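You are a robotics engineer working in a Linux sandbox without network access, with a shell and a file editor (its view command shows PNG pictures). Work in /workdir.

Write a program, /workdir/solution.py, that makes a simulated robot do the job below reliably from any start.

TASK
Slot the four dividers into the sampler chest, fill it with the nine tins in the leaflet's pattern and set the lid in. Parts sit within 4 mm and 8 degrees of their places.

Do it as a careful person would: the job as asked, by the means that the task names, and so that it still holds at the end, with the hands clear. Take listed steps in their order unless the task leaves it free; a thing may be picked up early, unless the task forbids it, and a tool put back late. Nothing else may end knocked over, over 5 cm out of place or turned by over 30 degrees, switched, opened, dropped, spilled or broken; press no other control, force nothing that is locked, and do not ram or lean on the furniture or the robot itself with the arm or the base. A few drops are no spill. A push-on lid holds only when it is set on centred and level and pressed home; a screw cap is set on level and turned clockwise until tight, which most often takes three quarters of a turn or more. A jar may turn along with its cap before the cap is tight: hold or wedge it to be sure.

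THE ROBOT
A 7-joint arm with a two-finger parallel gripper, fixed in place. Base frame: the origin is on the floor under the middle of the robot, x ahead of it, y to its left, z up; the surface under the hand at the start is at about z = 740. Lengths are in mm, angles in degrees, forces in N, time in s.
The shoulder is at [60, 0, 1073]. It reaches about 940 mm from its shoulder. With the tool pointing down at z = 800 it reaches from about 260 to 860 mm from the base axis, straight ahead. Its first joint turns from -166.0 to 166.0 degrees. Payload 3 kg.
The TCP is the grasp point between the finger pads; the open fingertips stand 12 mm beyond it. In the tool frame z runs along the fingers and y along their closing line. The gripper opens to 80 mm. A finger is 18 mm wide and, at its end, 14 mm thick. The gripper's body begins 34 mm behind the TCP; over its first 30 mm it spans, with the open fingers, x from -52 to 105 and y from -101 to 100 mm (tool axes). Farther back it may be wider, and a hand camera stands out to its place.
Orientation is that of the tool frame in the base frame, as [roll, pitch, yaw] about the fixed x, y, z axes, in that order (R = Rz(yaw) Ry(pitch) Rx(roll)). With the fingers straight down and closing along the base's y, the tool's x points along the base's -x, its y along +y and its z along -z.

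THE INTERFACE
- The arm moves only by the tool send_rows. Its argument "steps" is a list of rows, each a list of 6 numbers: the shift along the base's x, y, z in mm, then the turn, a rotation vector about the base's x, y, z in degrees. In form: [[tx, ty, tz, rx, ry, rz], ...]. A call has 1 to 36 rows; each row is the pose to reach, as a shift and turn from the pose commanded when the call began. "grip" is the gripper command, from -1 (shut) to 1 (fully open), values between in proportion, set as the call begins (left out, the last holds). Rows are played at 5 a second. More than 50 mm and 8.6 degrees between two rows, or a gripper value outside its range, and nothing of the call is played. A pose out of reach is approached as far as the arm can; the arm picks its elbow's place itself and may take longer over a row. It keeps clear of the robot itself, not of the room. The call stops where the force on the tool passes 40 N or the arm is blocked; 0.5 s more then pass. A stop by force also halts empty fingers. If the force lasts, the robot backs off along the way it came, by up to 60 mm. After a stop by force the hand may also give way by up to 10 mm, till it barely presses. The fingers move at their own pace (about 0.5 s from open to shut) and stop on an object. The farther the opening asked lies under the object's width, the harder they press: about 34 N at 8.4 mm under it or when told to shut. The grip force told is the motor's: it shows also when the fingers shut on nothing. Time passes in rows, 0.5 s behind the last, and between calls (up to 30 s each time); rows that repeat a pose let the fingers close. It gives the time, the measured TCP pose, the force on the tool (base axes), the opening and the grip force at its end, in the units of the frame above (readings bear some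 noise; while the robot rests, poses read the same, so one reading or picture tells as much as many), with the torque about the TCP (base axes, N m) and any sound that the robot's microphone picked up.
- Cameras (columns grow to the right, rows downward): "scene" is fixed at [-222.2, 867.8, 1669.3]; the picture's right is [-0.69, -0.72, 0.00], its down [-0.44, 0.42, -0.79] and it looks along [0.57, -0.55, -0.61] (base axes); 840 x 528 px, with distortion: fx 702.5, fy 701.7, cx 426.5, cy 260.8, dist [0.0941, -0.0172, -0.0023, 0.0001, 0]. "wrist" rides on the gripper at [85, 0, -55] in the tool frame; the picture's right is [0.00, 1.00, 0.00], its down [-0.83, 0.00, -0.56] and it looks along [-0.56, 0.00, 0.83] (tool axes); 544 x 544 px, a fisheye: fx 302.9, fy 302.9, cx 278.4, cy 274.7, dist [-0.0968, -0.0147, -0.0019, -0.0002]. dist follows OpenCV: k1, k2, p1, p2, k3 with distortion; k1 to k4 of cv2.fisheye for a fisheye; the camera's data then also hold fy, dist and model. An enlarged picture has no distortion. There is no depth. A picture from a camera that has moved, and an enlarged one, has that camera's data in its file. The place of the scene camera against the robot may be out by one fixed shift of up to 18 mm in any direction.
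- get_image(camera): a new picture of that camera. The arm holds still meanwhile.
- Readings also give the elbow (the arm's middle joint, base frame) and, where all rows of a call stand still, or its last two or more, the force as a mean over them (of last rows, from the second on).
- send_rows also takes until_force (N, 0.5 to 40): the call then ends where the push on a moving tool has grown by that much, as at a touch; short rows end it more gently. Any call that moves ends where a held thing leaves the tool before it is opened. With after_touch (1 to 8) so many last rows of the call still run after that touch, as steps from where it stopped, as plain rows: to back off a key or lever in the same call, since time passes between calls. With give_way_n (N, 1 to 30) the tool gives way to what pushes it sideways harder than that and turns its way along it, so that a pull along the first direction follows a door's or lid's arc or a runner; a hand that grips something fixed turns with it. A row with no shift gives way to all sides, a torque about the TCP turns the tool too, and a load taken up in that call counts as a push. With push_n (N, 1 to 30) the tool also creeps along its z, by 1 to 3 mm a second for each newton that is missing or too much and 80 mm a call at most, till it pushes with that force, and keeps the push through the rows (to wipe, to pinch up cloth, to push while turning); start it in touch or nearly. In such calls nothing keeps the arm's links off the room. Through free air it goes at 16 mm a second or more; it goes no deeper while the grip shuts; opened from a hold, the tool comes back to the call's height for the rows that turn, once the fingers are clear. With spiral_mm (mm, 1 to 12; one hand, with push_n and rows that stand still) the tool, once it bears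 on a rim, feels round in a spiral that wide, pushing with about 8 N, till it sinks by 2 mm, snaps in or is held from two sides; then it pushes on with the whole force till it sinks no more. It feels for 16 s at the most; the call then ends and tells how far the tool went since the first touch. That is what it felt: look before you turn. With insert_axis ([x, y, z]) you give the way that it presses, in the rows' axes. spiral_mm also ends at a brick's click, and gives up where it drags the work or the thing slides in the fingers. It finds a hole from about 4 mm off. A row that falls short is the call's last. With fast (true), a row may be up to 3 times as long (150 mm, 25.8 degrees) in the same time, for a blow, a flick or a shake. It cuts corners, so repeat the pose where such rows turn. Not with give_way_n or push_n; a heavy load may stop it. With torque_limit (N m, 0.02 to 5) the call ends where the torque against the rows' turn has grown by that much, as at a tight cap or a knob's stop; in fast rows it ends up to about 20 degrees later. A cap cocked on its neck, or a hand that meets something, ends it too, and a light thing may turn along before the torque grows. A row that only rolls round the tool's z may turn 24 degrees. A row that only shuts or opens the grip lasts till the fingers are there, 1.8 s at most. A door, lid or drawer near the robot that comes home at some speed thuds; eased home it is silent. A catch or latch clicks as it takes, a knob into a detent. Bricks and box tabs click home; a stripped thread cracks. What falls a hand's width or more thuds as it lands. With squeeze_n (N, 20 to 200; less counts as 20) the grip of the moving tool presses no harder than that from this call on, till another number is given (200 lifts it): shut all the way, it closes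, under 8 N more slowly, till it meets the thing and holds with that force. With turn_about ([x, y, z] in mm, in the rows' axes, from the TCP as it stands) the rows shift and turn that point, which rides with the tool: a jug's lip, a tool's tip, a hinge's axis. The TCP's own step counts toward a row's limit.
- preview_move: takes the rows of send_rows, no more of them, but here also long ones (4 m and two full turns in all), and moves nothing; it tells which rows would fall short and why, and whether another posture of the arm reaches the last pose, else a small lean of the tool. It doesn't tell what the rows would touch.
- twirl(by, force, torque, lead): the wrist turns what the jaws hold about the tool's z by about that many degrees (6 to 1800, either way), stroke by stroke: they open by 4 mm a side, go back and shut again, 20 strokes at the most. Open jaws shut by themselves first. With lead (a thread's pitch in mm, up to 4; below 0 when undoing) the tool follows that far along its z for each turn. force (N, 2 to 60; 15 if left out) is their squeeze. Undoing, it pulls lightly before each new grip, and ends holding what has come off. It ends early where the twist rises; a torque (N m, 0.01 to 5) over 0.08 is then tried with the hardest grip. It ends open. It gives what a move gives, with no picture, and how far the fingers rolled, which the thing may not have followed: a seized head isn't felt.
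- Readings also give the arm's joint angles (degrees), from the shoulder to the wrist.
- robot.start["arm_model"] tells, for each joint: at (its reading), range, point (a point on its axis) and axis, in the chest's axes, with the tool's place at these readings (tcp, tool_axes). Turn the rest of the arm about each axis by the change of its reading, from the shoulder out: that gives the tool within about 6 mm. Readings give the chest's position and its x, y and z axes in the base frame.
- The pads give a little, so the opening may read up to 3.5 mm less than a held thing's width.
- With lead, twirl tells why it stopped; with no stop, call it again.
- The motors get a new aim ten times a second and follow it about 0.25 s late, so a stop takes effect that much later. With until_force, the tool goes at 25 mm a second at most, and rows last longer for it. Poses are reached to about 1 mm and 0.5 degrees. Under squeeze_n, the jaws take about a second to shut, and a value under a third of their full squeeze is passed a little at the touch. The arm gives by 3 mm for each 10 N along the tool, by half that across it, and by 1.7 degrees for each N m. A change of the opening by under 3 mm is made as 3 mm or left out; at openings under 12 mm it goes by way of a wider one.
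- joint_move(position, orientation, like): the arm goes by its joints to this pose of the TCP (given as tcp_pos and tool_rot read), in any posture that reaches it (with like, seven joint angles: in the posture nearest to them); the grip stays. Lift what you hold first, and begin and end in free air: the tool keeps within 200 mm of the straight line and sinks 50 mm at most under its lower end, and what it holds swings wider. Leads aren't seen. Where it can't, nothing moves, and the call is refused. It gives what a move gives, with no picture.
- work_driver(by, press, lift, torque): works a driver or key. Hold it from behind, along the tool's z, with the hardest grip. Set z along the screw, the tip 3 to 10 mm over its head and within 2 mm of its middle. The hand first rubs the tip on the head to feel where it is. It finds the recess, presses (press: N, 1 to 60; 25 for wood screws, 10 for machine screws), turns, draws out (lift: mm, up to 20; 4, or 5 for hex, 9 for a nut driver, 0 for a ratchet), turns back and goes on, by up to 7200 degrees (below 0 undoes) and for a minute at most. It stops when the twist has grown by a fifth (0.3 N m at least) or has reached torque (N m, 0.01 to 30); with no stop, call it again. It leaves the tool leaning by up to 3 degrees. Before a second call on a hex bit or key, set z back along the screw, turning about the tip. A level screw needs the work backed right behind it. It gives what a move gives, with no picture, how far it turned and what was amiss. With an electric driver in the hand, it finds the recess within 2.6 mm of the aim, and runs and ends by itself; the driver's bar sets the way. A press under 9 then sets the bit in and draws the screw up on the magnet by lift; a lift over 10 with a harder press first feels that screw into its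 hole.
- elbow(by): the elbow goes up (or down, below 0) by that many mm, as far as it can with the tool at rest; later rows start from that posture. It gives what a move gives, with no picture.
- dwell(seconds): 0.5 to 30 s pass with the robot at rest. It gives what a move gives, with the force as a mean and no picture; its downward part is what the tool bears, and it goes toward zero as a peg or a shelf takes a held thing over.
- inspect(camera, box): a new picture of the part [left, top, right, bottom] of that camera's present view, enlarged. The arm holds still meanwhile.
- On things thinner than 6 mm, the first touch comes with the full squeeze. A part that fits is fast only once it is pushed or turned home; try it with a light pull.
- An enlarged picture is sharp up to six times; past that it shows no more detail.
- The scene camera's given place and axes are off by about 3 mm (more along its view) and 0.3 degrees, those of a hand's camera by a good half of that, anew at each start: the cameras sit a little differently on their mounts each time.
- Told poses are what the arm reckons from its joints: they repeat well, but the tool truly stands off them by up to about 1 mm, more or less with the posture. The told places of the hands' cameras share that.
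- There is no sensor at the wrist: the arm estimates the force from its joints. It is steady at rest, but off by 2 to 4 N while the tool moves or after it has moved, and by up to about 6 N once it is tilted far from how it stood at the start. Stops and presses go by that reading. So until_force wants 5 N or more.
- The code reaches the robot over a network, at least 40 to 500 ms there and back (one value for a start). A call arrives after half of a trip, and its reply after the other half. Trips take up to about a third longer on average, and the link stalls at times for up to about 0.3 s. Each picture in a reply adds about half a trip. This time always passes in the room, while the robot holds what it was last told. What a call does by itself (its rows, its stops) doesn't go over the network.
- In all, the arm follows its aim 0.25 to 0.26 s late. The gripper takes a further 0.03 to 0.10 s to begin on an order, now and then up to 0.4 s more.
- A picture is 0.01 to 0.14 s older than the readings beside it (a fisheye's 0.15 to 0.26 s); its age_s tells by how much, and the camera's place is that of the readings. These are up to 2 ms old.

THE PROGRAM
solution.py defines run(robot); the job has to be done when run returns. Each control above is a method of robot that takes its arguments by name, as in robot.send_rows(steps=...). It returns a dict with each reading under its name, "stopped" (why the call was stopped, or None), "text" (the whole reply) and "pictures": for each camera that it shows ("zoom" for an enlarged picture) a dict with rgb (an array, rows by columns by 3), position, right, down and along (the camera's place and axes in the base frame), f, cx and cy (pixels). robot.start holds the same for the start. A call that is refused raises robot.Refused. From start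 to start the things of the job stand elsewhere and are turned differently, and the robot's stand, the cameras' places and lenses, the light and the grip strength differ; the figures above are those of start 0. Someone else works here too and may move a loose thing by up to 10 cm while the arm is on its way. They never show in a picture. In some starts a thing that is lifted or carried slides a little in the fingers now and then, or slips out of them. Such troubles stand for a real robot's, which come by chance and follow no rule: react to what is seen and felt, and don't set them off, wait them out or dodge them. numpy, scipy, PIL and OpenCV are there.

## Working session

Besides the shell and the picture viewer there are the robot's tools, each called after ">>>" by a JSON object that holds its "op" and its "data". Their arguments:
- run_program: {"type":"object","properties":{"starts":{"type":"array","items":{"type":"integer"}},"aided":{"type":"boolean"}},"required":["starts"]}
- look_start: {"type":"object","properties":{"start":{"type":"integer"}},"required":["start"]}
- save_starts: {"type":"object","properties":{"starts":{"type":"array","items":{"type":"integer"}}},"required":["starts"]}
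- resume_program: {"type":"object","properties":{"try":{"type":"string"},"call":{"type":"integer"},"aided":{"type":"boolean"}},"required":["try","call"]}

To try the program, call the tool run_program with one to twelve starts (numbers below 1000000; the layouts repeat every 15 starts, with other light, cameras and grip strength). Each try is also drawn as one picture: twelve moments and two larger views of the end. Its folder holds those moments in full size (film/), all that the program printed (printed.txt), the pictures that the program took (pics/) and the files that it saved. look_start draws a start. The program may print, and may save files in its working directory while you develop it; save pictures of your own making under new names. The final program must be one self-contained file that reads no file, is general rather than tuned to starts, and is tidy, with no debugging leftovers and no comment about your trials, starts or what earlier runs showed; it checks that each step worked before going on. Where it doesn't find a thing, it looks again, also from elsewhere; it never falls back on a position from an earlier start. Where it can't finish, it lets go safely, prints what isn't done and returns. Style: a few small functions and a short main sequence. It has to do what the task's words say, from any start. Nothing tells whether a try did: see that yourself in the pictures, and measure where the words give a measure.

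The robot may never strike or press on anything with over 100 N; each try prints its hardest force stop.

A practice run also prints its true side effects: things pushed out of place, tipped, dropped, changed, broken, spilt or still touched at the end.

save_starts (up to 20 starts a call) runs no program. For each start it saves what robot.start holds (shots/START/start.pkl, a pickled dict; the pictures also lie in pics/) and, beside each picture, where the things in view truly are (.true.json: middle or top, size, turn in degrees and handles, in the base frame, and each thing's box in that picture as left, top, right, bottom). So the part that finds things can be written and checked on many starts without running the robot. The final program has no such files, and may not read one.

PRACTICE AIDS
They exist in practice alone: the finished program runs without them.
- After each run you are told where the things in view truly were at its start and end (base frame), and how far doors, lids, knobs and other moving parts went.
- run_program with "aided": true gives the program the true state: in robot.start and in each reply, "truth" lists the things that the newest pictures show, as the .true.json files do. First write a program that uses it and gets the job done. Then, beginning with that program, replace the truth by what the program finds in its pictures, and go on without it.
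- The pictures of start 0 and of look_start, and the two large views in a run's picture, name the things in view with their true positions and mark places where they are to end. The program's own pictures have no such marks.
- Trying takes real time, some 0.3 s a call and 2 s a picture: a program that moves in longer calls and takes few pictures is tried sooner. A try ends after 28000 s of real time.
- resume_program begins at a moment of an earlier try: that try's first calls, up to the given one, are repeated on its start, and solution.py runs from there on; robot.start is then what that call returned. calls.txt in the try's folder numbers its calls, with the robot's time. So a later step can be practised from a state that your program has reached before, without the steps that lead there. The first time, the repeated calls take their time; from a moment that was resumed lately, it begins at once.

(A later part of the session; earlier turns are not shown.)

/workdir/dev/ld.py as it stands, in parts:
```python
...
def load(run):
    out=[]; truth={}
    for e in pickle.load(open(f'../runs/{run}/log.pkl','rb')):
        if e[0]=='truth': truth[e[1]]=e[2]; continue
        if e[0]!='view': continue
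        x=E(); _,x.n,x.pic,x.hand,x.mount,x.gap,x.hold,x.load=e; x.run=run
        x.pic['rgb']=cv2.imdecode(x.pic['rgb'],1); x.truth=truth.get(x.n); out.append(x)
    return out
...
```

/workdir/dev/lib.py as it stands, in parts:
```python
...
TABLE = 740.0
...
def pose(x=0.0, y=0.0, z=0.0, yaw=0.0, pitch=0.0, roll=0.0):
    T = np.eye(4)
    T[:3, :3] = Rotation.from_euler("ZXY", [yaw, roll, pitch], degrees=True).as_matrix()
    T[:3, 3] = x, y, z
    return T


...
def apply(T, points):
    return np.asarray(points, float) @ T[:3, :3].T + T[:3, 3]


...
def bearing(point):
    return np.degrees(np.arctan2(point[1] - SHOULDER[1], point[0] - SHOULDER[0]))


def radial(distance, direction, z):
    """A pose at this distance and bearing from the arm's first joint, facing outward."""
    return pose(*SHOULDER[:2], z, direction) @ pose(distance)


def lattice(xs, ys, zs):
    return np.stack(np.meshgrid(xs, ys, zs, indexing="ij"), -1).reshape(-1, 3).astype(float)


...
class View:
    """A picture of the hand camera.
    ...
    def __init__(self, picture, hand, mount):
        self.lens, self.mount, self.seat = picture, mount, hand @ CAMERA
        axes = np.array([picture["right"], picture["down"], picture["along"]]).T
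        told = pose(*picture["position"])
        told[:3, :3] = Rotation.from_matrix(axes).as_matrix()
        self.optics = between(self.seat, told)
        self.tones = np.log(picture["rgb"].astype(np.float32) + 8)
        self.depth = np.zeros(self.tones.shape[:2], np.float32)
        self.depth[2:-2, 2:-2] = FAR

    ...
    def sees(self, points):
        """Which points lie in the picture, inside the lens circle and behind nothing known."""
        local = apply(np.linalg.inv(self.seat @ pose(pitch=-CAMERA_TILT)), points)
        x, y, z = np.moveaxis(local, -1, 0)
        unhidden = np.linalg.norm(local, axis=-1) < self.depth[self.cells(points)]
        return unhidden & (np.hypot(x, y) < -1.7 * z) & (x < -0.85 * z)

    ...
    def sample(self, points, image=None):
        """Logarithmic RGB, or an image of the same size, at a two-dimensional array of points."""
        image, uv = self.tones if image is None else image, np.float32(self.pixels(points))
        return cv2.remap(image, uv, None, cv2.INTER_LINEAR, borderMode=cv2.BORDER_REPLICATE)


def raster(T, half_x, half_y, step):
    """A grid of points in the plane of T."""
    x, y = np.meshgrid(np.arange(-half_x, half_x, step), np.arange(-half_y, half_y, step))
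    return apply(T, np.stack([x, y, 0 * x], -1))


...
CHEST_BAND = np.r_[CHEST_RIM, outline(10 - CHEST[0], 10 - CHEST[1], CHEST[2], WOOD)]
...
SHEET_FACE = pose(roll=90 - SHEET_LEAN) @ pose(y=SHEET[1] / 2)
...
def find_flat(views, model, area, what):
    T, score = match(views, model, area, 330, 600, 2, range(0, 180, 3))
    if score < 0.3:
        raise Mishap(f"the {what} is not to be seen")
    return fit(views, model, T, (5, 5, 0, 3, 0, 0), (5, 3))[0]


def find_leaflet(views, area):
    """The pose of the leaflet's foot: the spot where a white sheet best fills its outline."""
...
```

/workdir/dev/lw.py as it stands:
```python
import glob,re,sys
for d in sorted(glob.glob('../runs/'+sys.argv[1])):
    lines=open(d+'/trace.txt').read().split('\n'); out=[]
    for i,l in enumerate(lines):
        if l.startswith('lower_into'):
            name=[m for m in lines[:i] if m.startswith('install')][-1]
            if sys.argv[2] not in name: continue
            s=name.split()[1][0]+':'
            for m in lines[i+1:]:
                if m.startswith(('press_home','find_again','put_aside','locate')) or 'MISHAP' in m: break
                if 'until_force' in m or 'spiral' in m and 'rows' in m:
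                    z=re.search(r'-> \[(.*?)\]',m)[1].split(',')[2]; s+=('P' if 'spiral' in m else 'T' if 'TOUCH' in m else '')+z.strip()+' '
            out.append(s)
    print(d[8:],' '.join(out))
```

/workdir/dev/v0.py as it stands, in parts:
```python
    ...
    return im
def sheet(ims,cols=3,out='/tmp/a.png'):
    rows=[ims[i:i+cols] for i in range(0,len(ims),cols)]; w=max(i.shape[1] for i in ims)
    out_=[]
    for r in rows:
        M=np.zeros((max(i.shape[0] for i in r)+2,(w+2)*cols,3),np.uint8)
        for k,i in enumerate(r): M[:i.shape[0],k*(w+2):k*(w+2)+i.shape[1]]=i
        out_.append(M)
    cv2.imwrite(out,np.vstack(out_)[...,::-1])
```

>>> {"op": "run_program", "data": {"starts": [133,134,135,136,137,138,139,140,141,142,143,144]}}

```text
start 133: the program ran to its end; ended at 540 s after 266 calls; force stops 0; side effects: none; picture: runs/021_start133/film.png
truly, at the start (base frame, mm): sampler chest middle [220.0, 410.0, 776.0], turned -118.0 degrees; long divider middle [2.0, 655.0, 774.0], turned -45.0 degrees; short divider middle [-54.0, 599.0, 774.0], turned -45.0 degrees; long divider middle [31.0, 684.0, 774.0], turned -45.0 degrees; short divider middle [-26.0, 627.0, 774.0], turned -45.0 degrees; sampler tin middle [663.0, 294.0, 769.0], turned -33.0 degrees; sampler tin middle [24.0, 497.0, 769.0], turned 47.0 degrees; sampler tin middle [293.0, 573.0, 769.0], turned -108.0 degrees; sampler tin middle [460.0, 136.0, 769.0], turned 89.0 degrees; sampler tin middle [551.0, 431.0, 769.0], turned 140.0 degrees; sampler tin middle [369.0, 265.0, 769.0], turned -129.0 degrees; sampler tin middle [591.0, 214.0, 769.0], turned 178.0 degrees; sampler tin middle [432.0, 338.0, 769.0], turned 176.0 degrees; sampler tin middle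 [438.0, 476.0, 769.0], turned -64.0 degrees; chest lid middle [79.0, 806.0, 755.0], turned 133.0 degrees; leaflet middle [432.0, 752.0, 873.0], turned -49.0 degrees
truly, at the end (base frame, mm): sampler chest middle [222.0, 411.0, 776.0], turned -118.0 degrees; long divider middle [242.0, 400.0, 771.0], turned -118.0 degrees; short divider middle [235.0, 436.0, 771.0], turned -28.0 degrees; long divider middle [201.0, 421.0, 771.0], turned -118.0 degrees; short divider middle [208.0, 385.0, 771.0], turned -28.0 degrees; sampler tin middle [222.0, 410.0, 774.0], turned 62.0 degrees; sampler tin middle [180.0, 432.0, 774.0], turned 66.0 degrees; sampler tin middle [237.0, 339.0, 774.0], turned -118.0 degrees; sampler tin middle [195.0, 361.0, 774.0], turned 62.0 degrees; sampler tin middle [154.0, 383.0, 774.0], turned 63.0 degrees; sampler tin middle [263.0, 389.0, 774.0], turned -118.0 degrees; sampler tin middle [207.0, 482.0, 774.0], turned -117.0 degrees; sampler tin middle [248.0, 459.0, 774.0], turned -118.0 degrees; sampler tin middle [290.0, 439.0, 774.0], turned -118.0 degrees; chest lid middle [222.0, 411.0, 820.0], turned -118.0 degrees; divider stand middle [-11.0, 642.0, 751.0], turned -45.0 degrees
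The chest is assembled.

start 134: the program ran to its end; ended at 537 s after 265 calls; force stops 0; side effects: none; picture: runs/021_start134/film.png
truly, at the start (base frame, mm): sampler chest middle [446.0, 602.0, 776.0], turned 129.0 degrees; long divider middle [106.0, 685.0, 774.0], turned -31.0 degrees; short divider middle [65.0, 616.0, 774.0], turned -31.0 degrees; long divider middle [127.0, 719.0, 774.0], turned -31.0 degrees; short divider middle [85.0, 650.0, 774.0], turned -31.0 degrees; sampler tin middle [413.0, 434.0, 769.0], turned 162.0 degrees; sampler tin middle [454.0, 247.0, 769.0], turned 31.0 degrees; sampler tin middle [673.0, 332.0, 769.0], turned 28.0 degrees; sampler tin middle [601.0, 101.0, 769.0], turned -21.0 degrees; sampler tin middle [615.0, 513.0, 769.0], turned 166.0 degrees; sampler tin middle [767.0, 257.0, 769.0], turned 20.0 degrees; sampler tin middle [289.0, 548.0, 769.0], turned -67.0 degrees; sampler tin middle [558.0, 261.0, 769.0], turned -113.0 degrees; sampler tin middle [513.0, 145.0, 769.0], turned -82.0 degrees; chest lid middle [273.0, 782.0, 755.0], turned 129.0 degrees
truly, at the end (base frame, mm): sampler chest middle [446.0, 603.0, 776.0], turned 129.0 degrees; long divider middle [428.0, 588.0, 771.0], turned -51.0 degrees; short divider middle [465.0, 581.0, 771.0], turned -141.0 degrees; long divider middle [464.0, 618.0, 771.0], turned -51.0 degrees; short divider middle [428.0, 625.0, 771.0], turned -141.0 degrees; sampler tin middle [446.0, 604.0, 774.0], turned 129.0 degrees; sampler tin middle [411.0, 647.0, 774.0], turned 130.0 degrees; sampler tin middle [375.0, 618.0, 774.0], turned 129.0 degrees; sampler tin middle [482.0, 634.0, 774.0], turned -50.0 degrees; sampler tin middle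 [446.0, 530.0, 774.0], turned 129.0 degrees; sampler tin middle [411.0, 574.0, 774.0], turned -50.0 degrees; sampler tin middle [518.0, 589.0, 774.0], turned -51.0 degrees; sampler tin middle [483.0, 560.0, 774.0], turned -51.0 degrees; sampler tin middle [447.0, 677.0, 774.0], turned -49.0 degrees; chest lid middle [446.0, 603.0, 820.0], turned -50.0 degrees; leaflet middle [592.0, 800.0, 873.0], turned -45.0 degrees
The chest is assembled.

start 135: the program ran to its end; ended at 614 s after 333 calls; force stops 0; side effects: none; picture: runs/021_start135/film.png
truly, at the start (base frame, mm): sampler chest middle [590.0, 199.0, 776.0], turned -82.0 degrees; long divider middle [537.0, 431.0, 774.0], turned -92.0 degrees; short divider middle [457.0, 433.0, 774.0], turned -92.0 degrees; long divider middle [577.0, 429.0, 774.0], turned -92.0 degrees; short divider middle [497.0, 432.0, 774.0], turned -92.0 degrees; sampler tin middle [768.0, 95.0, 769.0], turned -6.0 degrees; sampler tin middle [451.0, -35.0, 769.0], turned 129.0 degrees; sampler tin middle [576.0, -282.0, 769.0], turned -25.0 degrees; sampler tin middle [581.0, -112.0, 769.0], turned -23.0 degrees; sampler tin middle [657.0, -43.0, 769.0], turned -166.0 degrees; sampler tin middle [552.0, -198.0, 769.0], turned -74.0 degrees; sampler tin middle [688.0, -268.0, 769.0], turned -114.0 degrees; sampler tin middle [565.0, 37.0, 769.0], turned -142.0 degrees; sampler tin middle [749.0, -122.0, 769.0], turned -150.0 degrees; chest lid middle [725.0, 471.0, 755.0], turned -47.0 degrees
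truly, at the end (base frame, mm): sampler chest middle [590.0, 199.0, 776.0], turned -82.0 degrees; long divider middle [568.0, 196.0, 771.0], turned -82.0 degrees; short divider middle [594.0, 172.0, 771.0], turned -172.0 degrees; long divider middle [614.0, 202.0, 771.0], turned -82.0 degrees; short divider middle [587.0, 228.0, 771.0], turned -172.0 degrees; sampler tin middle [553.0, 136.0, 774.0], turned -82.0 degrees; sampler tin middle [598.0, 143.0, 774.0], turned 98.0 degrees; sampler tin middle [536.0, 249.0, 774.0], turned -82.0 degrees; sampler tin middle [636.0, 206.0, 774.0], turned -82.0 degrees; sampler tin middle [589.0, 200.0, 774.0], turned 99.0 degrees; sampler tin middle [584.0, 255.0, 774.0], turned 98.0 degrees; sampler tin middle [645.0, 149.0, 774.0], turned -82.0 degrees; sampler tin middle [545.0, 192.0, 774.0], turned -82.0 degrees; sampler tin middle [629.0, 261.0, 774.0], turned -82.0 degrees; chest lid middle [591.0, 200.0, 820.0], turned 98.0 degrees; divider stand middle [518.0, 431.0, 751.0], turned -92.0 degrees
long divider: it left the fingers
yellow tin: it left the fingers
green tin: it left the fingers
The chest is assembled.

start 136: the program ran to its end; ended at 601 s after 265 calls; force stops 0; side effects: none; picture: runs/021_start136/film.png
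truly, at the start (base frame, mm): sampler chest middle [535.0, 615.0, 776.0], turned -149.0 degrees; long divider middle [204.0, 700.0, 774.0], turned -35.0 degrees; short divider middle [159.0, 634.0, 774.0], turned -35.0 degrees; long divider middle [227.0, 732.0, 774.0], turned -35.0 degrees; short divider middle [181.0, 667.0, 774.0], turned -35.0 degrees; sampler tin middle [709.0, 370.0, 769.0], turned -23.0 degrees; sampler tin middle [628.0, 315.0, 769.0], turned -134.0 degrees; sampler tin middle [605.0, 435.0, 769.0], turned 95.0 degrees; sampler tin middle [662.0, 479.0, 769.0], turned 131.0 degrees; sampler tin middle [484.0, 299.0, 769.0], turned 20.0 degrees; sampler tin middle [757.0, 496.0, 769.0], turned -52.0 degrees; sampler tin middle [411.0, 403.0, 769.0], turned -140.0 degrees; sampler tin middle [566.0, 230.0, 769.0], turned 174.0 degrees; sampler tin middle [364.0, 530.0, 769.0], turned 20.0 degrees; chest lid middle [380.0, 803.0, 755.0], turned 179.0 degrees; divider stand middle [193.0, 683.0, 751.0], turned -35.0 degrees
truly, at the end (base frame, mm): sampler chest middle [535.0, 616.0, 776.0], turned -149.0 degrees; long divider middle [547.0, 596.0, 771.0], turned -149.0 degrees; short divider middle [559.0, 631.0, 771.0], turned -59.0 degrees; long divider middle [523.0, 636.0, 771.0], turned -149.0 degrees; short divider middle [511.0, 602.0, 771.0], turned -59.0 degrees; sampler tin middle [607.0, 606.0, 774.0], turned -149.0 degrees; sampler tin middle [512.0, 655.0, 774.0], turned 32.0 degrees; sampler tin middle [511.0, 546.0, 774.0], turned 31.0 degrees; sampler tin middle [584.0, 646.0, 774.0], turned 31.0 degrees; sampler tin middle [536.0, 616.0, 774.0], turned 31.0 degrees; sampler tin middle [559.0, 577.0, 774.0], turned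 30.0 degrees; sampler tin middle [559.0, 685.0, 774.0], turned 31.0 degrees; sampler tin middle [487.0, 587.0, 774.0], turned -148.0 degrees; sampler tin middle [463.0, 626.0, 774.0], turned 32.0 degrees; chest lid middle [535.0, 616.0, 820.0], turned -149.0 degrees; leaflet middle [702.0, 816.0, 873.0], turned -45.0 degrees
The chest is assembled.

start 137: the program ran to its end; ended at 500 s after 265 calls; force stops 0; side effects: none; picture: runs/021_start137/film.png
truly, at the start (base frame, mm): sampler chest middle [408.0, 613.0, 776.0], turned -171.0 degrees; long divider middle [81.0, 659.0, 774.0], turned -43.0 degrees; short divider middle [27.0, 600.0, 774.0], turned -43.0 degrees; long divider middle [108.0, 688.0, 774.0], turned -43.0 degrees; short divider middle [54.0, 630.0, 774.0], turned -43.0 degrees; sampler tin middle [453.0, 274.0, 769.0], turned 6.0 degrees; sampler tin middle [266.0, 474.0, 769.0], turned -119.0 degrees; sampler tin middle [455.0, 412.0, 769.0], turned 171.0 degrees; sampler tin middle [672.0, 217.0, 769.0], turned 176.0 degrees; sampler tin middle [360.0, 255.0, 769.0], turned -116.0 degrees; sampler tin middle [550.0, 164.0, 769.0], turned -176.0 degrees; sampler tin middle [582.0, 317.0, 769.0], turned -61.0 degrees; sampler tin middle [567.0, 467.0, 769.0], turned -40.0 degrees; sampler tin middle [316.0, 356.0, 769.0], turned -139.0 degrees; chest lid middle [262.0, 826.0, 755.0], turned 132.0 degrees; divider stand middle [68.0, 644.0, 751.0], turned -43.0 degrees
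truly, at the end (base frame, mm): sampler chest middle [407.0, 613.0, 776.0], turned -171.0 degrees; long divider middle [411.0, 590.0, 771.0], turned -171.0 degrees; short divider middle [434.0, 618.0, 771.0], turned -81.0 degrees; long divider middle [403.0, 635.0, 771.0], turned -170.0 degrees; short divider middle [379.0, 608.0, 771.0], turned -81.0 degrees; sampler tin middle [346.0, 649.0, 774.0], turned 10.0 degrees; sampler tin middle [464.0, 622.0, 774.0], turned -171.0 degrees; sampler tin middle [359.0, 558.0, 774.0], turned -171.0 degrees; sampler tin middle [351.0, 604.0, 774.0], turned -171.0 degrees; sampler tin middle [470.0, 576.0, 774.0], turned -170.0 degrees; sampler tin middle [399.0, 659.0, 774.0], turned -171.0 degrees; sampler tin middle [456.0, 667.0, 774.0], turned 9.0 degrees; sampler tin middle [414.0, 566.0, 774.0], turned -172.0 degrees; sampler tin middle [406.0, 613.0, 774.0], turned -171.0 degrees; chest lid middle [407.0, 613.0, 820.0], turned 9.0 degrees; leaflet middle [584.0, 801.0, 873.0], turned -46.0 degrees
The chest is assembled.

start 138: the program ran to its end; ended at 515 s after 289 calls; force stops 0; side effects: none; picture: runs/021_start138/film.png
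truly, at the start (base frame, mm): sampler chest middle [417.0, 472.0, 776.0], turned -45.0 degrees; long divider middle [146.0, 612.0, 774.0], turned -16.0 degrees; short divider middle [124.0, 535.0, 774.0], turned -16.0 degrees; long divider middle [157.0, 651.0, 774.0], turned -16.0 degrees; short divider middle [135.0, 573.0, 774.0], turned -16.0 degrees; sampler tin middle [792.0, 351.0, 769.0], turned 69.0 degrees; sampler tin middle [644.0, 466.0, 769.0], turned 137.0 degrees; sampler tin middle [536.0, 281.0, 769.0], turned -41.0 degrees; sampler tin middle [687.0, 275.0, 769.0], turned 81.0 degrees; sampler tin middle [485.0, 330.0, 769.0], turned 34.0 degrees; sampler tin middle [488.0, 144.0, 769.0], turned 95.0 degrees; sampler tin middle [550.0, 385.0, 769.0], turned -94.0 degrees; sampler tin middle [267.0, 454.0, 769.0], turned 130.0 degrees; sampler tin middle [523.0, 563.0, 769.0], turned -107.0 degrees; chest lid middle [293.0, 742.0, 755.0], turned 141.0 degrees
truly, at the end (base frame, mm): sampler chest middle [416.0, 474.0, 776.0], turned -45.0 degrees; long divider middle [400.0, 458.0, 771.0], turned -45.0 degrees; short divider middle [436.0, 454.0, 771.0], turned -135.0 degrees; long divider middle [432.0, 490.0, 771.0], turned -45.0 degrees; short divider middle [396.0, 494.0, 771.0], turned -135.0 degrees; sampler tin middle [423.0, 401.0, 774.0], turned 135.0 degrees; sampler tin middle [449.0, 506.0, 774.0], turned 135.0 degrees; sampler tin middle [488.0, 468.0, 774.0], turned 135.0 degrees; sampler tin middle [456.0, 434.0, 774.0], turned 135.0 degrees; sampler tin middle [416.0, 473.0, 774.0], turned 136.0 degrees; sampler tin middle [376.0, 514.0, 774.0], turned 135.0 degrees; sampler tin middle [343.0, 481.0, 774.0], turned -45.0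 degrees; sampler tin middle [383.0, 441.0, 774.0], turned 134.0 degrees; sampler tin middle [409.0, 546.0, 774.0], turned -45.0 degrees; chest lid middle [416.0, 474.0, 820.0], turned 135.0 degrees; divider stand middle [140.0, 593.0, 751.0], turned -16.0 degrees
red tin: the fingers shut to 0.0 mm
The chest is assembled.

start 139: the program ran to its end; ended at 460 s after 265 calls; force stops 0; side effects: none; picture: runs/021_start139/film.png
truly, at the start (base frame, mm): sampler chest middle [391.0, 502.0, 776.0], turned -40.0 degrees; long divider middle [96.0, 661.0, 774.0], turned -36.0 degrees; short divider middle [48.0, 596.0, 774.0], turned -36.0 degrees; long divider middle [119.0, 693.0, 774.0], turned -36.0 degrees; short divider middle [72.0, 628.0, 774.0], turned -36.0 degrees; sampler tin middle [587.0, 470.0, 769.0], turned 171.0 degrees; sampler tin middle [332.0, 363.0, 769.0], turned 117.0 degrees; sampler tin middle [744.0, 328.0, 769.0], turned 120.0 degrees; sampler tin middle [535.0, 404.0, 769.0], turned 166.0 degrees; sampler tin middle [657.0, 419.0, 769.0], turned -180.0 degrees; sampler tin middle [515.0, 210.0, 769.0], turned -16.0 degrees; sampler tin middle [230.0, 453.0, 769.0], turned 29.0 degrees; sampler tin middle [687.0, 163.0, 769.0], turned 19.0 degrees; sampler tin middle [482.0, 665.0, 769.0], turned -107.0 degrees; chest lid middle [272.0, 755.0, 755.0], turned 82.0 degrees
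truly, at the end (base frame, mm): sampler chest middle [390.0, 503.0, 776.0], turned -40.0 degrees; long divider middle [375.0, 485.0, 771.0], turned -40.0 degrees; short divider middle [413.0, 485.0, 771.0], turned -130.0 degrees; long divider middle [405.0, 521.0, 771.0], turned -40.0 degrees; short divider middle [369.0, 522.0, 771.0], turned -130.0 degrees; sampler tin middle [390.0, 502.0, 774.0], turned 140.0 degrees; sampler tin middle [360.0, 467.0, 774.0], turned 140.0 degrees; sampler tin middle [463.0, 502.0, 774.0], turned 140.0 degrees; sampler tin middle [434.0, 467.0, 774.0], turned 140.0 degrees; sampler tin middle [377.0, 576.0, 774.0], turned 143.0 degrees; sampler tin middle [421.0, 538.0, 774.0], turned -40.0 degrees; sampler tin middle [317.0, 504.0, 774.0], turned 140.0 degrees; sampler tin middle [347.0, 538.0, 774.0], turned 140.0 degrees; sampler tin middle [405.0, 430.0, 774.0], turned -40.0 degrees; chest lid middle [390.0, 502.0, 820.0], turned -40.0 degrees; leaflet middle [599.0, 781.0, 873.0], turned -44.0 degrees
The chest is assembled.

start 140: the program ran to its end; ended at 474 s after 265 calls; force stops 0; side effects: none; picture: runs/021_start140/film.png
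truly, at the start (base frame, mm): sampler chest middle [508.0, 407.0, 776.0], turned -154.0 degrees; long divider middle [176.0, 533.0, 774.0], turned -33.0 degrees; short divider middle [132.0, 466.0, 774.0], turned -33.0 degrees; long divider middle [197.0, 566.0, 774.0], turned -33.0 degrees; short divider middle [154.0, 499.0, 774.0], turned -33.0 degrees; sampler tin middle [629.0, 169.0, 769.0], turned 69.0 degrees; sampler tin middle [547.0, 207.0, 769.0], turned -55.0 degrees; sampler tin middle [779.0, 63.0, 769.0], turned 158.0 degrees; sampler tin middle [572.0, 30.0, 769.0], turned -145.0 degrees; sampler tin middle [793.0, 261.0, 769.0], turned -146.0 degrees; sampler tin middle [487.0, 80.0, 769.0], turned -47.0 degrees; sampler tin middle [326.0, 267.0, 769.0], turned -100.0 degrees; sampler tin middle [445.0, 234.0, 769.0], turned 3.0 degrees; sampler tin middle [655.0, 273.0, 769.0], turned 118.0 degrees; chest lid middle [401.0, 701.0, 755.0], turned 9.0 degrees; divider stand middle [165.0, 516.0, 751.0], turned -33.0 degrees
truly, at the end (base frame, mm): sampler chest middle [508.0, 408.0, 776.0], turned -154.0 degrees; long divider middle [519.0, 387.0, 771.0], turned -154.0 degrees; short divider middle [534.0, 421.0, 771.0], turned -64.0 degrees; long divider middle [498.0, 429.0, 771.0], turned -154.0 degrees; short divider middle [483.0, 395.0, 771.0], turned -64.0 degrees; sampler tin middle [509.0, 409.0, 774.0], turned 26.0 degrees; sampler tin middle [458.0, 384.0, 774.0], turned -154.0 degrees; sampler tin middle [539.0, 476.0, 774.0], turned -154.0 degrees; sampler tin middle [488.0, 448.0, 774.0], turned 26.0 degrees; sampler tin middle [579.0, 391.0, 774.0], turned -154.0 degrees; sampler tin middle [560.0, 433.0, 774.0], turned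 26.0 degrees; sampler tin middle [478.0, 342.0, 774.0], turned -154.0 degrees; sampler tin middle [530.0, 366.0, 774.0], turned 26.0 degrees; sampler tin middle [436.0, 425.0, 774.0], turned 25.0 degrees; chest lid middle [509.0, 408.0, 820.0], turned -154.0 degrees; leaflet middle [748.0, 573.0, 873.0], turned -46.0 degrees
The chest is assembled.

start 141: the program ran to its end; ended at 494 s after 284 calls; force stops 0; side effects: none; picture: runs/021_start141/film.png
truly, at the start (base frame, mm): sampler chest middle [601.0, -383.0, 776.0], turned 123.0 degrees; long divider middle [738.0, -133.0, 774.0], turned -106.0 degrees; short divider middle [661.0, -110.0, 774.0], turned -106.0 degrees; long divider middle [776.0, -144.0, 774.0], turned -106.0 degrees; short divider middle [699.0, -121.0, 774.0], turned -106.0 degrees; sampler tin middle [474.0, -243.0, 769.0], turned -163.0 degrees; sampler tin middle [577.0, -181.0, 769.0], turned -117.0 degrees; sampler tin middle [402.0, -317.0, 769.0], turned -36.0 degrees; sampler tin middle [219.0, -546.0, 769.0], turned 96.0 degrees; sampler tin middle [605.0, -680.0, 769.0], turned 156.0 degrees; sampler tin middle [321.0, -470.0, 769.0], turned 16.0 degrees; sampler tin middle [410.0, -426.0, 769.0], turned -135.0 degrees; sampler tin middle [299.0, -582.0, 769.0], turned -165.0 degrees; sampler tin middle [448.0, -643.0, 769.0], turned -42.0 degrees; chest lid middle [856.0, -280.0, 755.0], turned -44.0 degrees; divider stand middle [718.0, -127.0, 751.0], turned -106.0 degrees
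truly, at the end (base frame, mm): sampler chest middle [603.0, -384.0, 776.0], turned 122.0 degrees; long divider middle [583.0, -396.0, 771.0], turned 122.0 degrees; short divider middle [618.0, -407.0, 771.0], turned -148.0 degrees; long divider middle [623.0, -371.0, 771.0], turned 122.0 degrees; short divider middle [588.0, -360.0, 771.0], turned -148.0 degrees; sampler tin middle [604.0, -385.0, 774.0], turned 122.0 degrees; sampler tin middle [564.0, -409.0, 774.0], turned 122.0 degrees; sampler tin middle [672.0, -407.0, 774.0], turned -58.0 degrees; sampler tin middle [573.0, -335.0, 774.0], turned 122.0 degrees; sampler tin middle [593.0, -458.0, 774.0], turned 123.0 degrees; sampler tin middle [633.0, -432.0, 774.0], turned -58.0 degrees; sampler tin middle [535.0, -361.0, 774.0], turned 123.0 degrees; sampler tin middle [642.0, -359.0, 774.0], turned -57.0 degrees; sampler tin middle [612.0, -310.0, 774.0], turned -61.0 degrees; chest lid middle [603.0, -384.0, 820.0], turned 122.0 degrees; divider stand middle [718.0, -127.0, 751.0], turned -106.0 degrees
yellow tin: it is not where it stood
The chest is assembled.

start 142: the program ran to its end; ended at 462 s after 265 calls; force stops 0; side effects: none; picture: runs/021_start142/film.png
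truly, at the start (base frame, mm): sampler chest middle [408.0, 466.0, 776.0], turned -42.0 degrees; long divider middle [199.0, 609.0, 774.0], turned -18.0 degrees; short divider middle [175.0, 533.0, 774.0], turned -18.0 degrees; long divider middle [211.0, 647.0, 774.0], turned -18.0 degrees; short divider middle [187.0, 571.0, 774.0], turned -18.0 degrees; sampler tin middle [551.0, 158.0, 769.0], turned -78.0 degrees; sampler tin middle [432.0, 273.0, 769.0], turned 93.0 degrees; sampler tin middle [652.0, 358.0, 769.0], turned 79.0 degrees; sampler tin middle [284.0, 390.0, 769.0], turned -90.0 degrees; sampler tin middle [607.0, 74.0, 769.0], turned 31.0 degrees; sampler tin middle [575.0, 415.0, 769.0], turned -57.0 degrees; sampler tin middle [637.0, 479.0, 769.0], turned -86.0 degrees; sampler tin middle [668.0, 217.0, 769.0], turned -57.0 degrees; sampler tin middle [537.0, 595.0, 769.0], turned 11.0 degrees; chest lid middle [365.0, 725.0, 755.0], turned -46.0 degrees; divider stand middle [193.0, 590.0, 751.0], turned -18.0 degrees
truly, at the end (base frame, mm): sampler chest middle [408.0, 468.0, 776.0], turned -42.0 degrees; long divider middle [393.0, 451.0, 771.0], turned -42.0 degrees; short divider middle [429.0, 450.0, 771.0], turned -132.0 degrees; long divider middle [424.0, 486.0, 771.0], turned -42.0 degrees; short divider middle [387.0, 488.0, 771.0], turned -132.0 degrees; sampler tin middle [398.0, 541.0, 774.0], turned -42.0 degrees; sampler tin middle [368.0, 507.0, 774.0], turned 138.0 degrees; sampler tin middle [481.0, 465.0, 774.0], turned 138.0 degrees; sampler tin middle [451.0, 432.0, 774.0], turned -42.0 degrees; sampler tin middle [408.0, 469.0, 774.0], turned 138.0 degrees; sampler tin middle [377.0, 434.0, 774.0], turned -42.0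 degrees; sampler tin middle [335.0, 472.0, 774.0], turned 138.0 degrees; sampler tin middle [439.0, 504.0, 774.0], turned -42.0 degrees; sampler tin middle [419.0, 397.0, 774.0], turned 139.0 degrees; chest lid middle [408.0, 469.0, 820.0], turned 138.0 degrees; divider stand middle [193.0, 590.0, 751.0], turned -18.0 degrees
The chest is assembled.

start 143: the program ran to its end; ended at 662 s after 312 calls; force stops 0; side effects: none; picture: runs/021_start143/film.png
truly, at the start (base frame, mm): sampler chest middle [476.0, 570.0, 776.0], turned 177.0 degrees; long divider middle [151.0, 689.0, 774.0], turned -35.0 degrees; short divider middle [105.0, 623.0, 774.0], turned -35.0 degrees; long divider middle [174.0, 721.0, 774.0], turned -35.0 degrees; short divider middle [128.0, 656.0, 774.0], turned -35.0 degrees; sampler tin middle [282.0, 498.0, 769.0], turned 173.0 degrees; sampler tin middle [625.0, 413.0, 769.0], turned 137.0 degrees; sampler tin middle [531.0, 336.0, 769.0], turned 113.0 degrees; sampler tin middle [608.0, 283.0, 769.0], turned 129.0 degrees; sampler tin middle [676.0, 340.0, 769.0], turned 13.0 degrees; sampler tin middle [721.0, 417.0, 769.0], turned -85.0 degrees; sampler tin middle [602.0, 162.0, 769.0], turned 9.0 degrees; sampler tin middle [831.0, 310.0, 769.0], turned 168.0 degrees; sampler tin middle [431.0, 324.0, 769.0], turned 164.0 degrees; chest lid middle [307.0, 833.0, 755.0], turned 72.0 degrees
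truly, at the end (base frame, mm): sampler chest middle [476.0, 571.0, 776.0], turned 177.0 degrees; long divider middle [475.0, 548.0, 771.0], turned 177.0 degrees; short divider middle [504.0, 570.0, 771.0], turned -93.0 degrees; long divider middle [477.0, 595.0, 771.0], turned 177.0 degrees; short divider middle [448.0, 573.0, 771.0], turned -93.0 degrees; sampler tin middle [423.0, 620.0, 774.0], turned 178.0 degrees; sampler tin middle [420.0, 575.0, 774.0], turned -3.0 degrees; sampler tin middle [419.0, 527.0, 774.0], turned 177.0 degrees; sampler tin middle [479.0, 618.0, 774.0], turned 177.0 degrees; sampler tin middle [477.0, 572.0, 774.0], turned -3.0 degrees; sampler tin middle [533.0, 569.0, 774.0], turned -3.0 degrees; sampler tin middle [536.0, 615.0, 774.0], turned -3.0 degrees; sampler tin middle [473.0, 525.0, 774.0], turned -3.0 degrees; sampler tin middle [530.0, 523.0, 774.0], turned 177.0 degrees; chest lid middle [476.0, 571.0, 820.0], turned 177.0 degrees; leaflet middle [691.0, 745.0, 873.0], turned -47.0 degrees
red tin: the fingers shut to 0.0 mm
green tin: it left the fingers
The chest is assembled.

start 144: the program ran to its end; ended at 468 s after 265 calls; force stops 0; side effects: none; picture: runs/021_start144/film.png
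truly, at the start (base frame, mm): sampler chest middle [322.0, 634.0, 776.0], turned 143.0 degrees; long divider middle [86.0, 568.0, 774.0], turned -47.0 degrees; short divider middle [28.0, 513.0, 774.0], turned -47.0 degrees; long divider middle [115.0, 596.0, 774.0], turned -47.0 degrees; short divider middle [57.0, 541.0, 774.0], turned -47.0 degrees; sampler tin middle [220.0, 512.0, 769.0], turned 30.0 degrees; sampler tin middle [444.0, 370.0, 769.0], turned -133.0 degrees; sampler tin middle [410.0, 482.0, 769.0], turned -103.0 degrees; sampler tin middle [598.0, 367.0, 769.0], turned 26.0 degrees; sampler tin middle [712.0, 283.0, 769.0], turned -129.0 degrees; sampler tin middle [527.0, 553.0, 769.0], turned -17.0 degrees; sampler tin middle [350.0, 377.0, 769.0], turned -57.0 degrees; sampler tin middle [599.0, 218.0, 769.0], turned 96.0 degrees; sampler tin middle [458.0, 198.0, 769.0], turned -112.0 degrees; chest lid middle [148.0, 839.0, 755.0], turned 37.0 degrees
truly, at the end (base frame, mm): sampler chest middle [323.0, 635.0, 776.0], turned 143.0 degrees; long divider middle [309.0, 616.0, 771.0], turned -37.0 degrees; short divider middle [345.0, 618.0, 771.0], turned -127.0 degrees; long divider middle [337.0, 654.0, 771.0], turned -37.0 degrees; short divider middle [300.0, 653.0, 771.0], turned -127.0 degrees; sampler tin middle [341.0, 563.0, 774.0], turned -37.0 degrees; sampler tin middle [369.0, 601.0, 774.0], turned -37.0 degrees; sampler tin middle [249.0, 632.0, 774.0], turned -37.0 degrees; sampler tin middle [279.0, 669.0, 774.0], turned 143.0 degrees; sampler tin middle [322.0, 636.0, 774.0], turned -40.0 degrees; sampler tin middle [295.0, 600.0, 774.0], turned -37.0 degrees; sampler tin middle [396.0, 638.0, 774.0], turned -37.0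 degrees; sampler tin middle [350.0, 673.0, 774.0], turned 144.0 degrees; sampler tin middle [306.0, 705.0, 774.0], turned -37.0 degrees; chest lid middle [323.0, 636.0, 820.0], turned 143.0 degrees; leaflet middle [584.0, 698.0, 873.0], turned -46.0 degrees
The chest is assembled.
```

View /workdir/runs/021_start135/film.png

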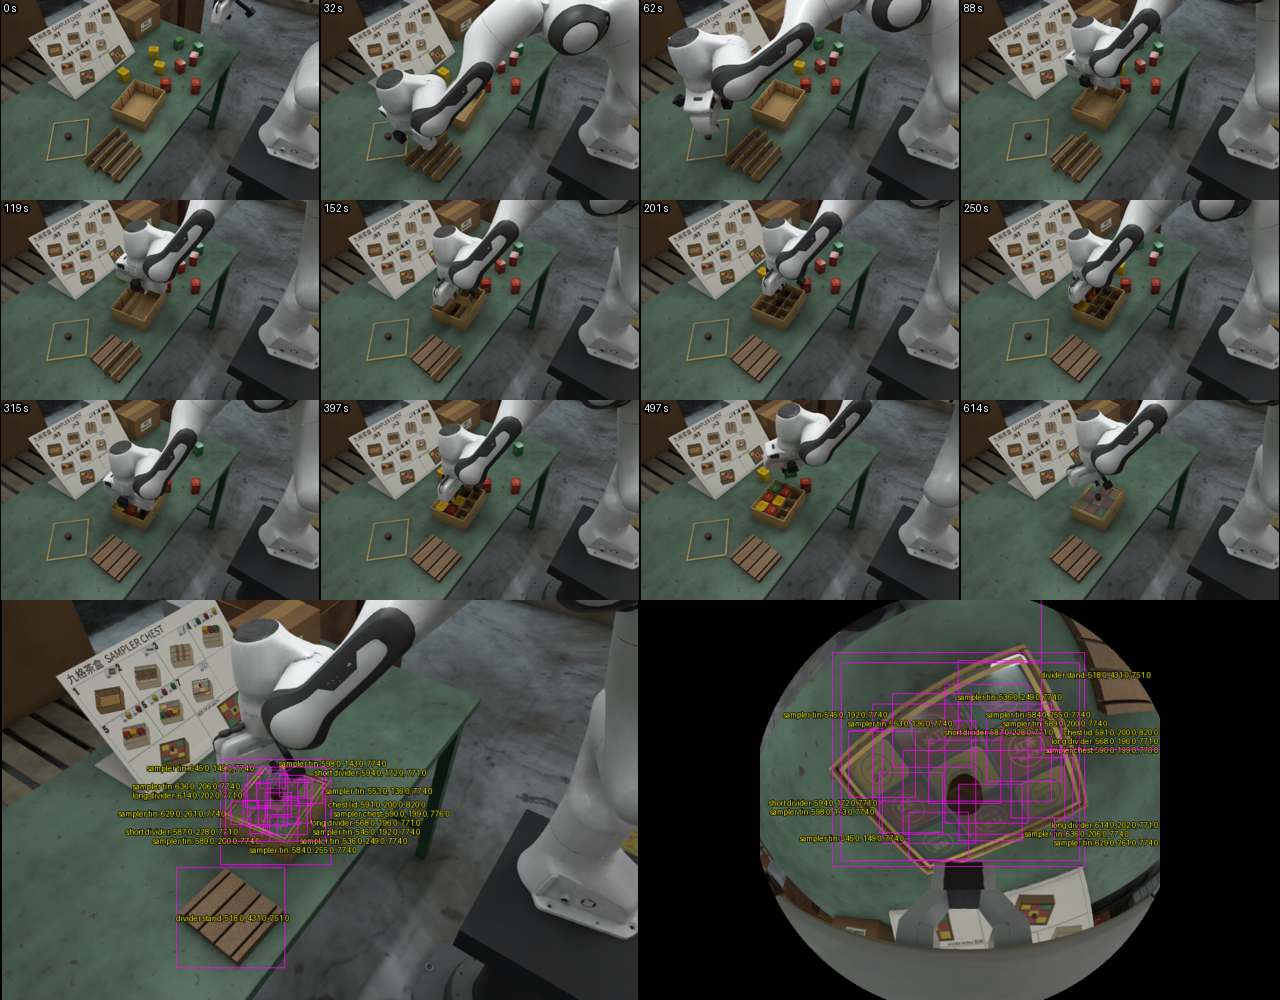

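```bash
cd /workdir; ls runs/021_start135; cat runs/021_start135/printed.txt; ls runs/021_start135/pics | wc -l; ls runs/021_start135/pics | head -8;  ls runs/021_start135/pics | tail -8; cat dev/ld.py
```

```text
calls.txt
film
film.png
log.pkl
pics
printed.txt
solution.py
trace.txt
long divider: it left the fingers
yellow tin: it left the fingers
green tin: it left the fingers
The chest is assembled.
148
000_scene.json
000_scene.png
000_wrist.json
000_wrist.png
002_wrist.json
002_wrist.png
004_wrist.json
004_wrist.png
349_zoom.json
349_zoom.png
360_wrist.json
360_wrist.png
366_wrist.json
366_wrist.png
368_wrist.json
368_wrist.png
from lib import *
import pickle,glob,time,sys
from v0 import sheet
np.set_printoptions(suppress=True,linewidth=200,precision=2)
class E: pass
def load(run):
    out=[]; truth={}
    for e in pickle.load(open(f'../runs/{run}/log.pkl','rb')):
        if e[0]=='truth': truth[e[1]]=e[2]; continue
        if e[0]!='view': continue
        x=E(); _,x.n,x.pic,x.hand,x.mount,x.gap,x.hold,x.load=e; x.run=run
        x.pic['rgb']=cv2.imdecode(x.pic['rgb'],1); x.truth=truth.get(x.n); out.append(x)
    return out
def view(x,mount=None):
    v=View(x.pic,x.hand,x.mount if mount is None else mount)
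    for box in finger_boxes(x.gap): v.hide(apply(x.hand,spread(*box,50)))
    return v
def draw(v,model,T,col=(255,0,255),title='',scale=1):
    im=np.ascontiguousarray(np.clip(v.lens['rgb']*(230/np.percentile(v.lens['rgb'],99.5)),0,255).astype(np.uint8))
    im[v.depth==0]//=2
    if scale!=1: im=cv2.resize(im,None,fx=scale,fy=scale)
    if model is not None:
        P=moved(T,model)
        for u,w in (v.pixels(P[v.shows(P),0])+.5)*scale-.5: cv2.circle(im,(int(u*4),int(w*4)),3,col,-1,shift=2)
    cv2.putText(im,title,(5,15),0,.5,(255,255,255)); return im
KINDS={k.name:k for k in [*DIVIDERS,*TINS.values(),COVER]}

def numbers(T):
    y, r, p = Rotation.from_matrix(T[:3, :3]).as_euler("ZXY", degrees=True)
    return np.r_[T[:3, 3], y, p, r]
```

```bash
cd /workdir/dev; cat > pat.py <<'EOF'
"""pat.py glob: for each run, the leaflet's plan and the filled chest, both rectified, from pics/ alone"""
from ld import *
import json,os,re
def rd(f):
    j=json.load(open(f[:-4]+'.json')); j['rgb']=cv2.imread(f)[...,::-1].copy(); return j
def mk(f):
    j=rd(f); R=np.array([j['right'],j['down'],j['along']]).T
    # hand from camera
    Rh=R@np.array([[0,1,0],[-.827,0,-.562],[-.562,0,.827]])@np.diag([-1,1,-1]); H=np.eye(4); H[:3,:3]=Rotation.from_matrix(Rh).as_matrix(); H[:3,3]=np.array(j['position'])-Rh@[-85,0,55]
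    return View(j,H,np.eye(4))
def warp(v,T,hx,hy,step):
    im=v.sample(raster(T,hx,hy,step),v.lens['rgb'])[::-1]; im=np.clip(im*(235/np.percentile(im,99)),0,255).astype(np.uint8); return cv2.resize(im,(200,170))
ims=[]
for d in sorted(glob.glob('../runs/'+sys.argv[1])):
    fs=sorted(glob.glob(d+'/pics/*_wrist.png')); sc=json.load(open(d+'/pics/000_scene.json'))
    reach=(TABLE+30-sc['position'][2])/sc['along'][2]; area=radial(640,bearing(np.add(sc['position'],np.multiply(sc['along'],reach))),TABLE)
    vs=[mk(f) for f in fs[1:5]]; leaf=find_leaflet(vs,area); chest=find_flat(vs,CHEST_BAND,area,'c'); chest=chest if chest[:3,1]@area[:3,0]>0 else chest@pose(yaw=180)
    P=leaf@SHEET_FACE@pose(101,-105); v=min((v for v in vs if v.sees(apply(P,[(-45,-40,0),(45,40,0),(45,-40,0),(-45,40,0)])).all()),key=lambda v:np.linalg.norm(v.seat[:3,3]-P[:3,3]))
    a=warp(v,P,52,44,.5); top=chest@pose(z=63); w=mk(fs[-1]); b=warp(w,top,100,85,1)
    im=np.ascontiguousarray(np.hstack([a,b])); cv2.putText(im,d.split('start')[-1],(3,14),0,.5,(0,0,255),2); ims.append(im)
while len(ims)%3: ims.append(0*ims[0])
cv2.imwrite('/tmp/a.png',np.vstack([np.hstack(ims[k:k+3]) for k in range(0,len(ims),3)])[...,::-1])
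EOF
python3 pat.py '021_*'
```

```text
(no output)
```

View /tmp/a.png

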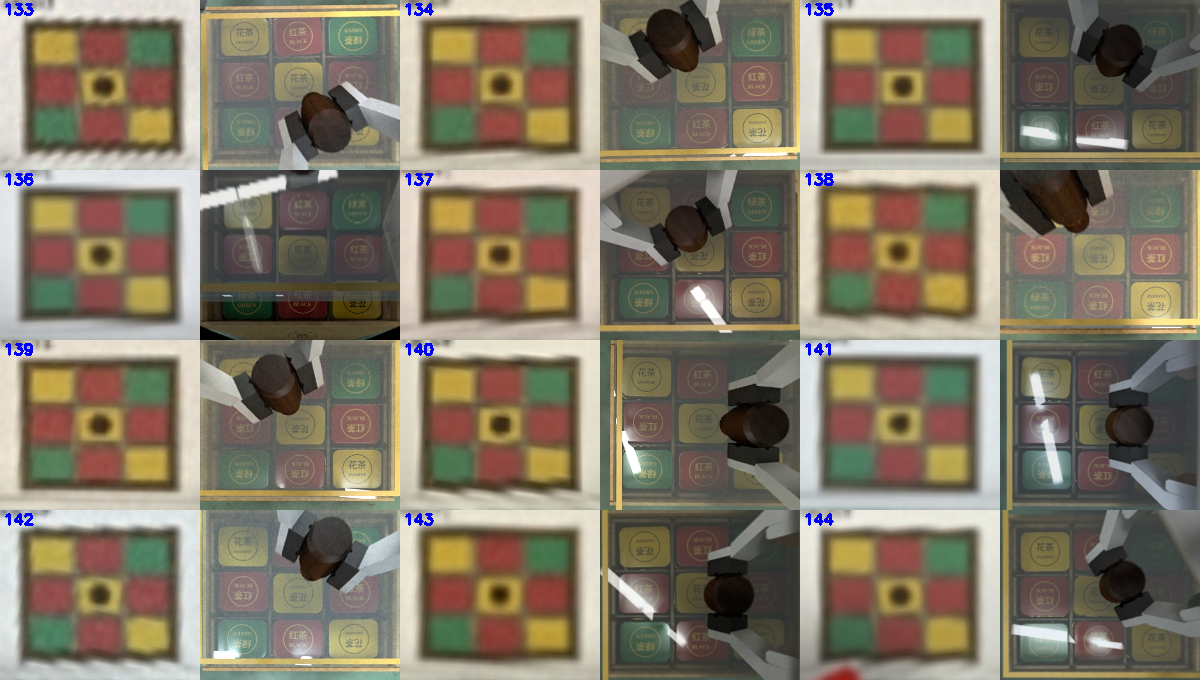

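```bash
cd /workdir; ls runs | head -5; ls runs/001*/pics | head -30; ls pics | head; cd dev; python3 lw.py '021_*' divider | tail -15; python3 lw.py '021_*' tin | tail -14; python3 lw.py '021_*' lid | tail -14
```

```text
002_start0
003_start0
004_start16
004_start17
004_start18
021_start133 l:789.1  l:788.6  s:788.7  s:788.6 
021_start134 l:788.9  l:788.4  s:789.5  s:789.7 
021_start135 l:789.1  l:789.1  s:789.2  s:788.6 
021_start136 l:788.5  l:788.6  s:789.2  s:804.2 
021_start137 l:788.9  l:789.0  s:789.4  s:788.8 
021_start138 l:789.1  l:788.6  s:788.4  s:788.3 
021_start139 l:789.3  l:789.1  s:789.5  s:789.1 
021_start140 l:789.3  l:789.0  s:788.8  s:788.8 
021_start141 l:789.2  l:788.9  s:788.6  s:788.6 
021_start142 l:788.8  l:788.4  s:788.5  s:788.6 
021_start143 l:788.3  l:788.6  s:789.1  s:789.1 
021_start144 l:788.8  l:788.3  s:789.0  s:788.8 
021_start133 y:828.2  r:826.0  g:826.3  r:828.0  y:826.5  r:826.2  g:828.6  r:828.5  y:828.1 
021_start134 y:826.1  r:826.4  g:826.4  r:827.0  y:826.4  r:826.3  g:826.7  r:826.8  y:826.4 
021_start135 y:826.6  r:826.9  g:826.6  r:826.5  y:826.4  r:828.2  g:840.1  r:827.0  y:826.2 
021_start136 y:826.4  r:828.2  g:829.1  r:826.9  y:826.2  r:828.0  g:826.3  r:836.5  y:827.5 
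021_start137 y:825.9  r:826.8  g:826.3  r:825.9  y:825.9  r:826.7  g:826.6  r:826.5  y:827.7 
021_start138 y:826.2  r:826.1  g:825.8  r:826.6  y:827.9  r:827.0  g:826.9  r:826.5  y:829.8 
021_start139 y:826.9  r:826.1  g:826.7  r:826.6  y:826.7  r:828.0  g:826.9  r:826.7  y:826.4 
021_start140 y:826.2  r:826.4  g:826.5  r:827.1  y:826.4  r:826.8  g:828.6  r:826.6  y:826.2 
021_start141 y:826.7  r:826.2  g:827.1  r:826.6  y:826.6  r:826.2  g:826.8  r:826.5  y:828.9 
021_start142 y:826.6  r:826.6  g:826.7  r:826.7  y:826.6  r:826.9  g:826.6  r:827.9  y:827.0 
021_start143 y:826.4  r:826.2  g:826.4  r:826.7  y:826.5  r:825.7  g:825.0  r:829.3  y:826.5 
021_start144 y:826.0  r:826.6  g:826.3  r:826.5  y:826.3  r:826.5  g:826.6  r:828.3  y:826.2 
021_start133 l:828.7 
021_start134 l:828.8 
021_start135 l:829.9 
021_start136 l:837.9 
021_start137 l:830.1 
021_start138 l:826.9 
021_start139 l:829.0 
021_start140 l:828.3 
021_start141 l:830.0 
021_start142 l:828.4 
021_start143 l:829.7 
021_start144 l:830.2 ls: cannot access 'runs/001*/pics': No such file or directory
```

```bash
cd /workdir/dev; cat > lf.py <<'EOF'
exec(open('pat.py').read().split('ims=[]')[0])
best=None
for d in sorted(glob.glob('../runs/021_*')):
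    fs=sorted(glob.glob(d+'/pics/*_wrist.png')); sc=json.load(open(d+'/pics/000_scene.json'))
    reach=(TABLE+30-sc['position'][2])/sc['along'][2]; area=radial(640,bearing(np.add(sc['position'],np.multiply(sc['along'],reach))),TABLE)
    vs=[mk(f) for f in fs[1:5]]; leaf=find_leaflet(vs,area); P=leaf@SHEET_FACE
    for f in fs:
        j=json.load(open(f[:-4]+'.json')); dist=np.linalg.norm(P[:3,3]-j['position'])
        if best is None or dist<best[0]:
            v=mk(f)
            if v.sees(apply(P,lattice((-200,0,200),(-140,0,140),[0]))).all(): best=(dist,v,P,f)
print(best[0],best[3])
_,v,P,_=best
im=v.sample(raster(P,215,155,.4),v.lens['rgb'])[::-1]; cv2.imwrite('/tmp/a.png',np.clip(im*(235/np.percentile(im,99)),0,255).astype(np.uint8)[...,::-1])
EOF
python3 lf.py; ls ../old | head -20; ls /workdir/runs/002_start0/pics | head -20
```

```text
450.97298646614286 ../runs/021_start133/pics/005_wrist.png
src_008
000_scene.json
000_scene.png
000_wrist.json
000_wrist.png
001_zoom.json
001_zoom.png
002_zoom.json
002_zoom.png
003_zoom.json
003_zoom.png
004_zoom.json
004_zoom.png
005_zoom.json
005_zoom.png
006_zoom.json
006_zoom.png
007_zoom.json
007_zoom.png
008_zoom.json
008_zoom.png
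```

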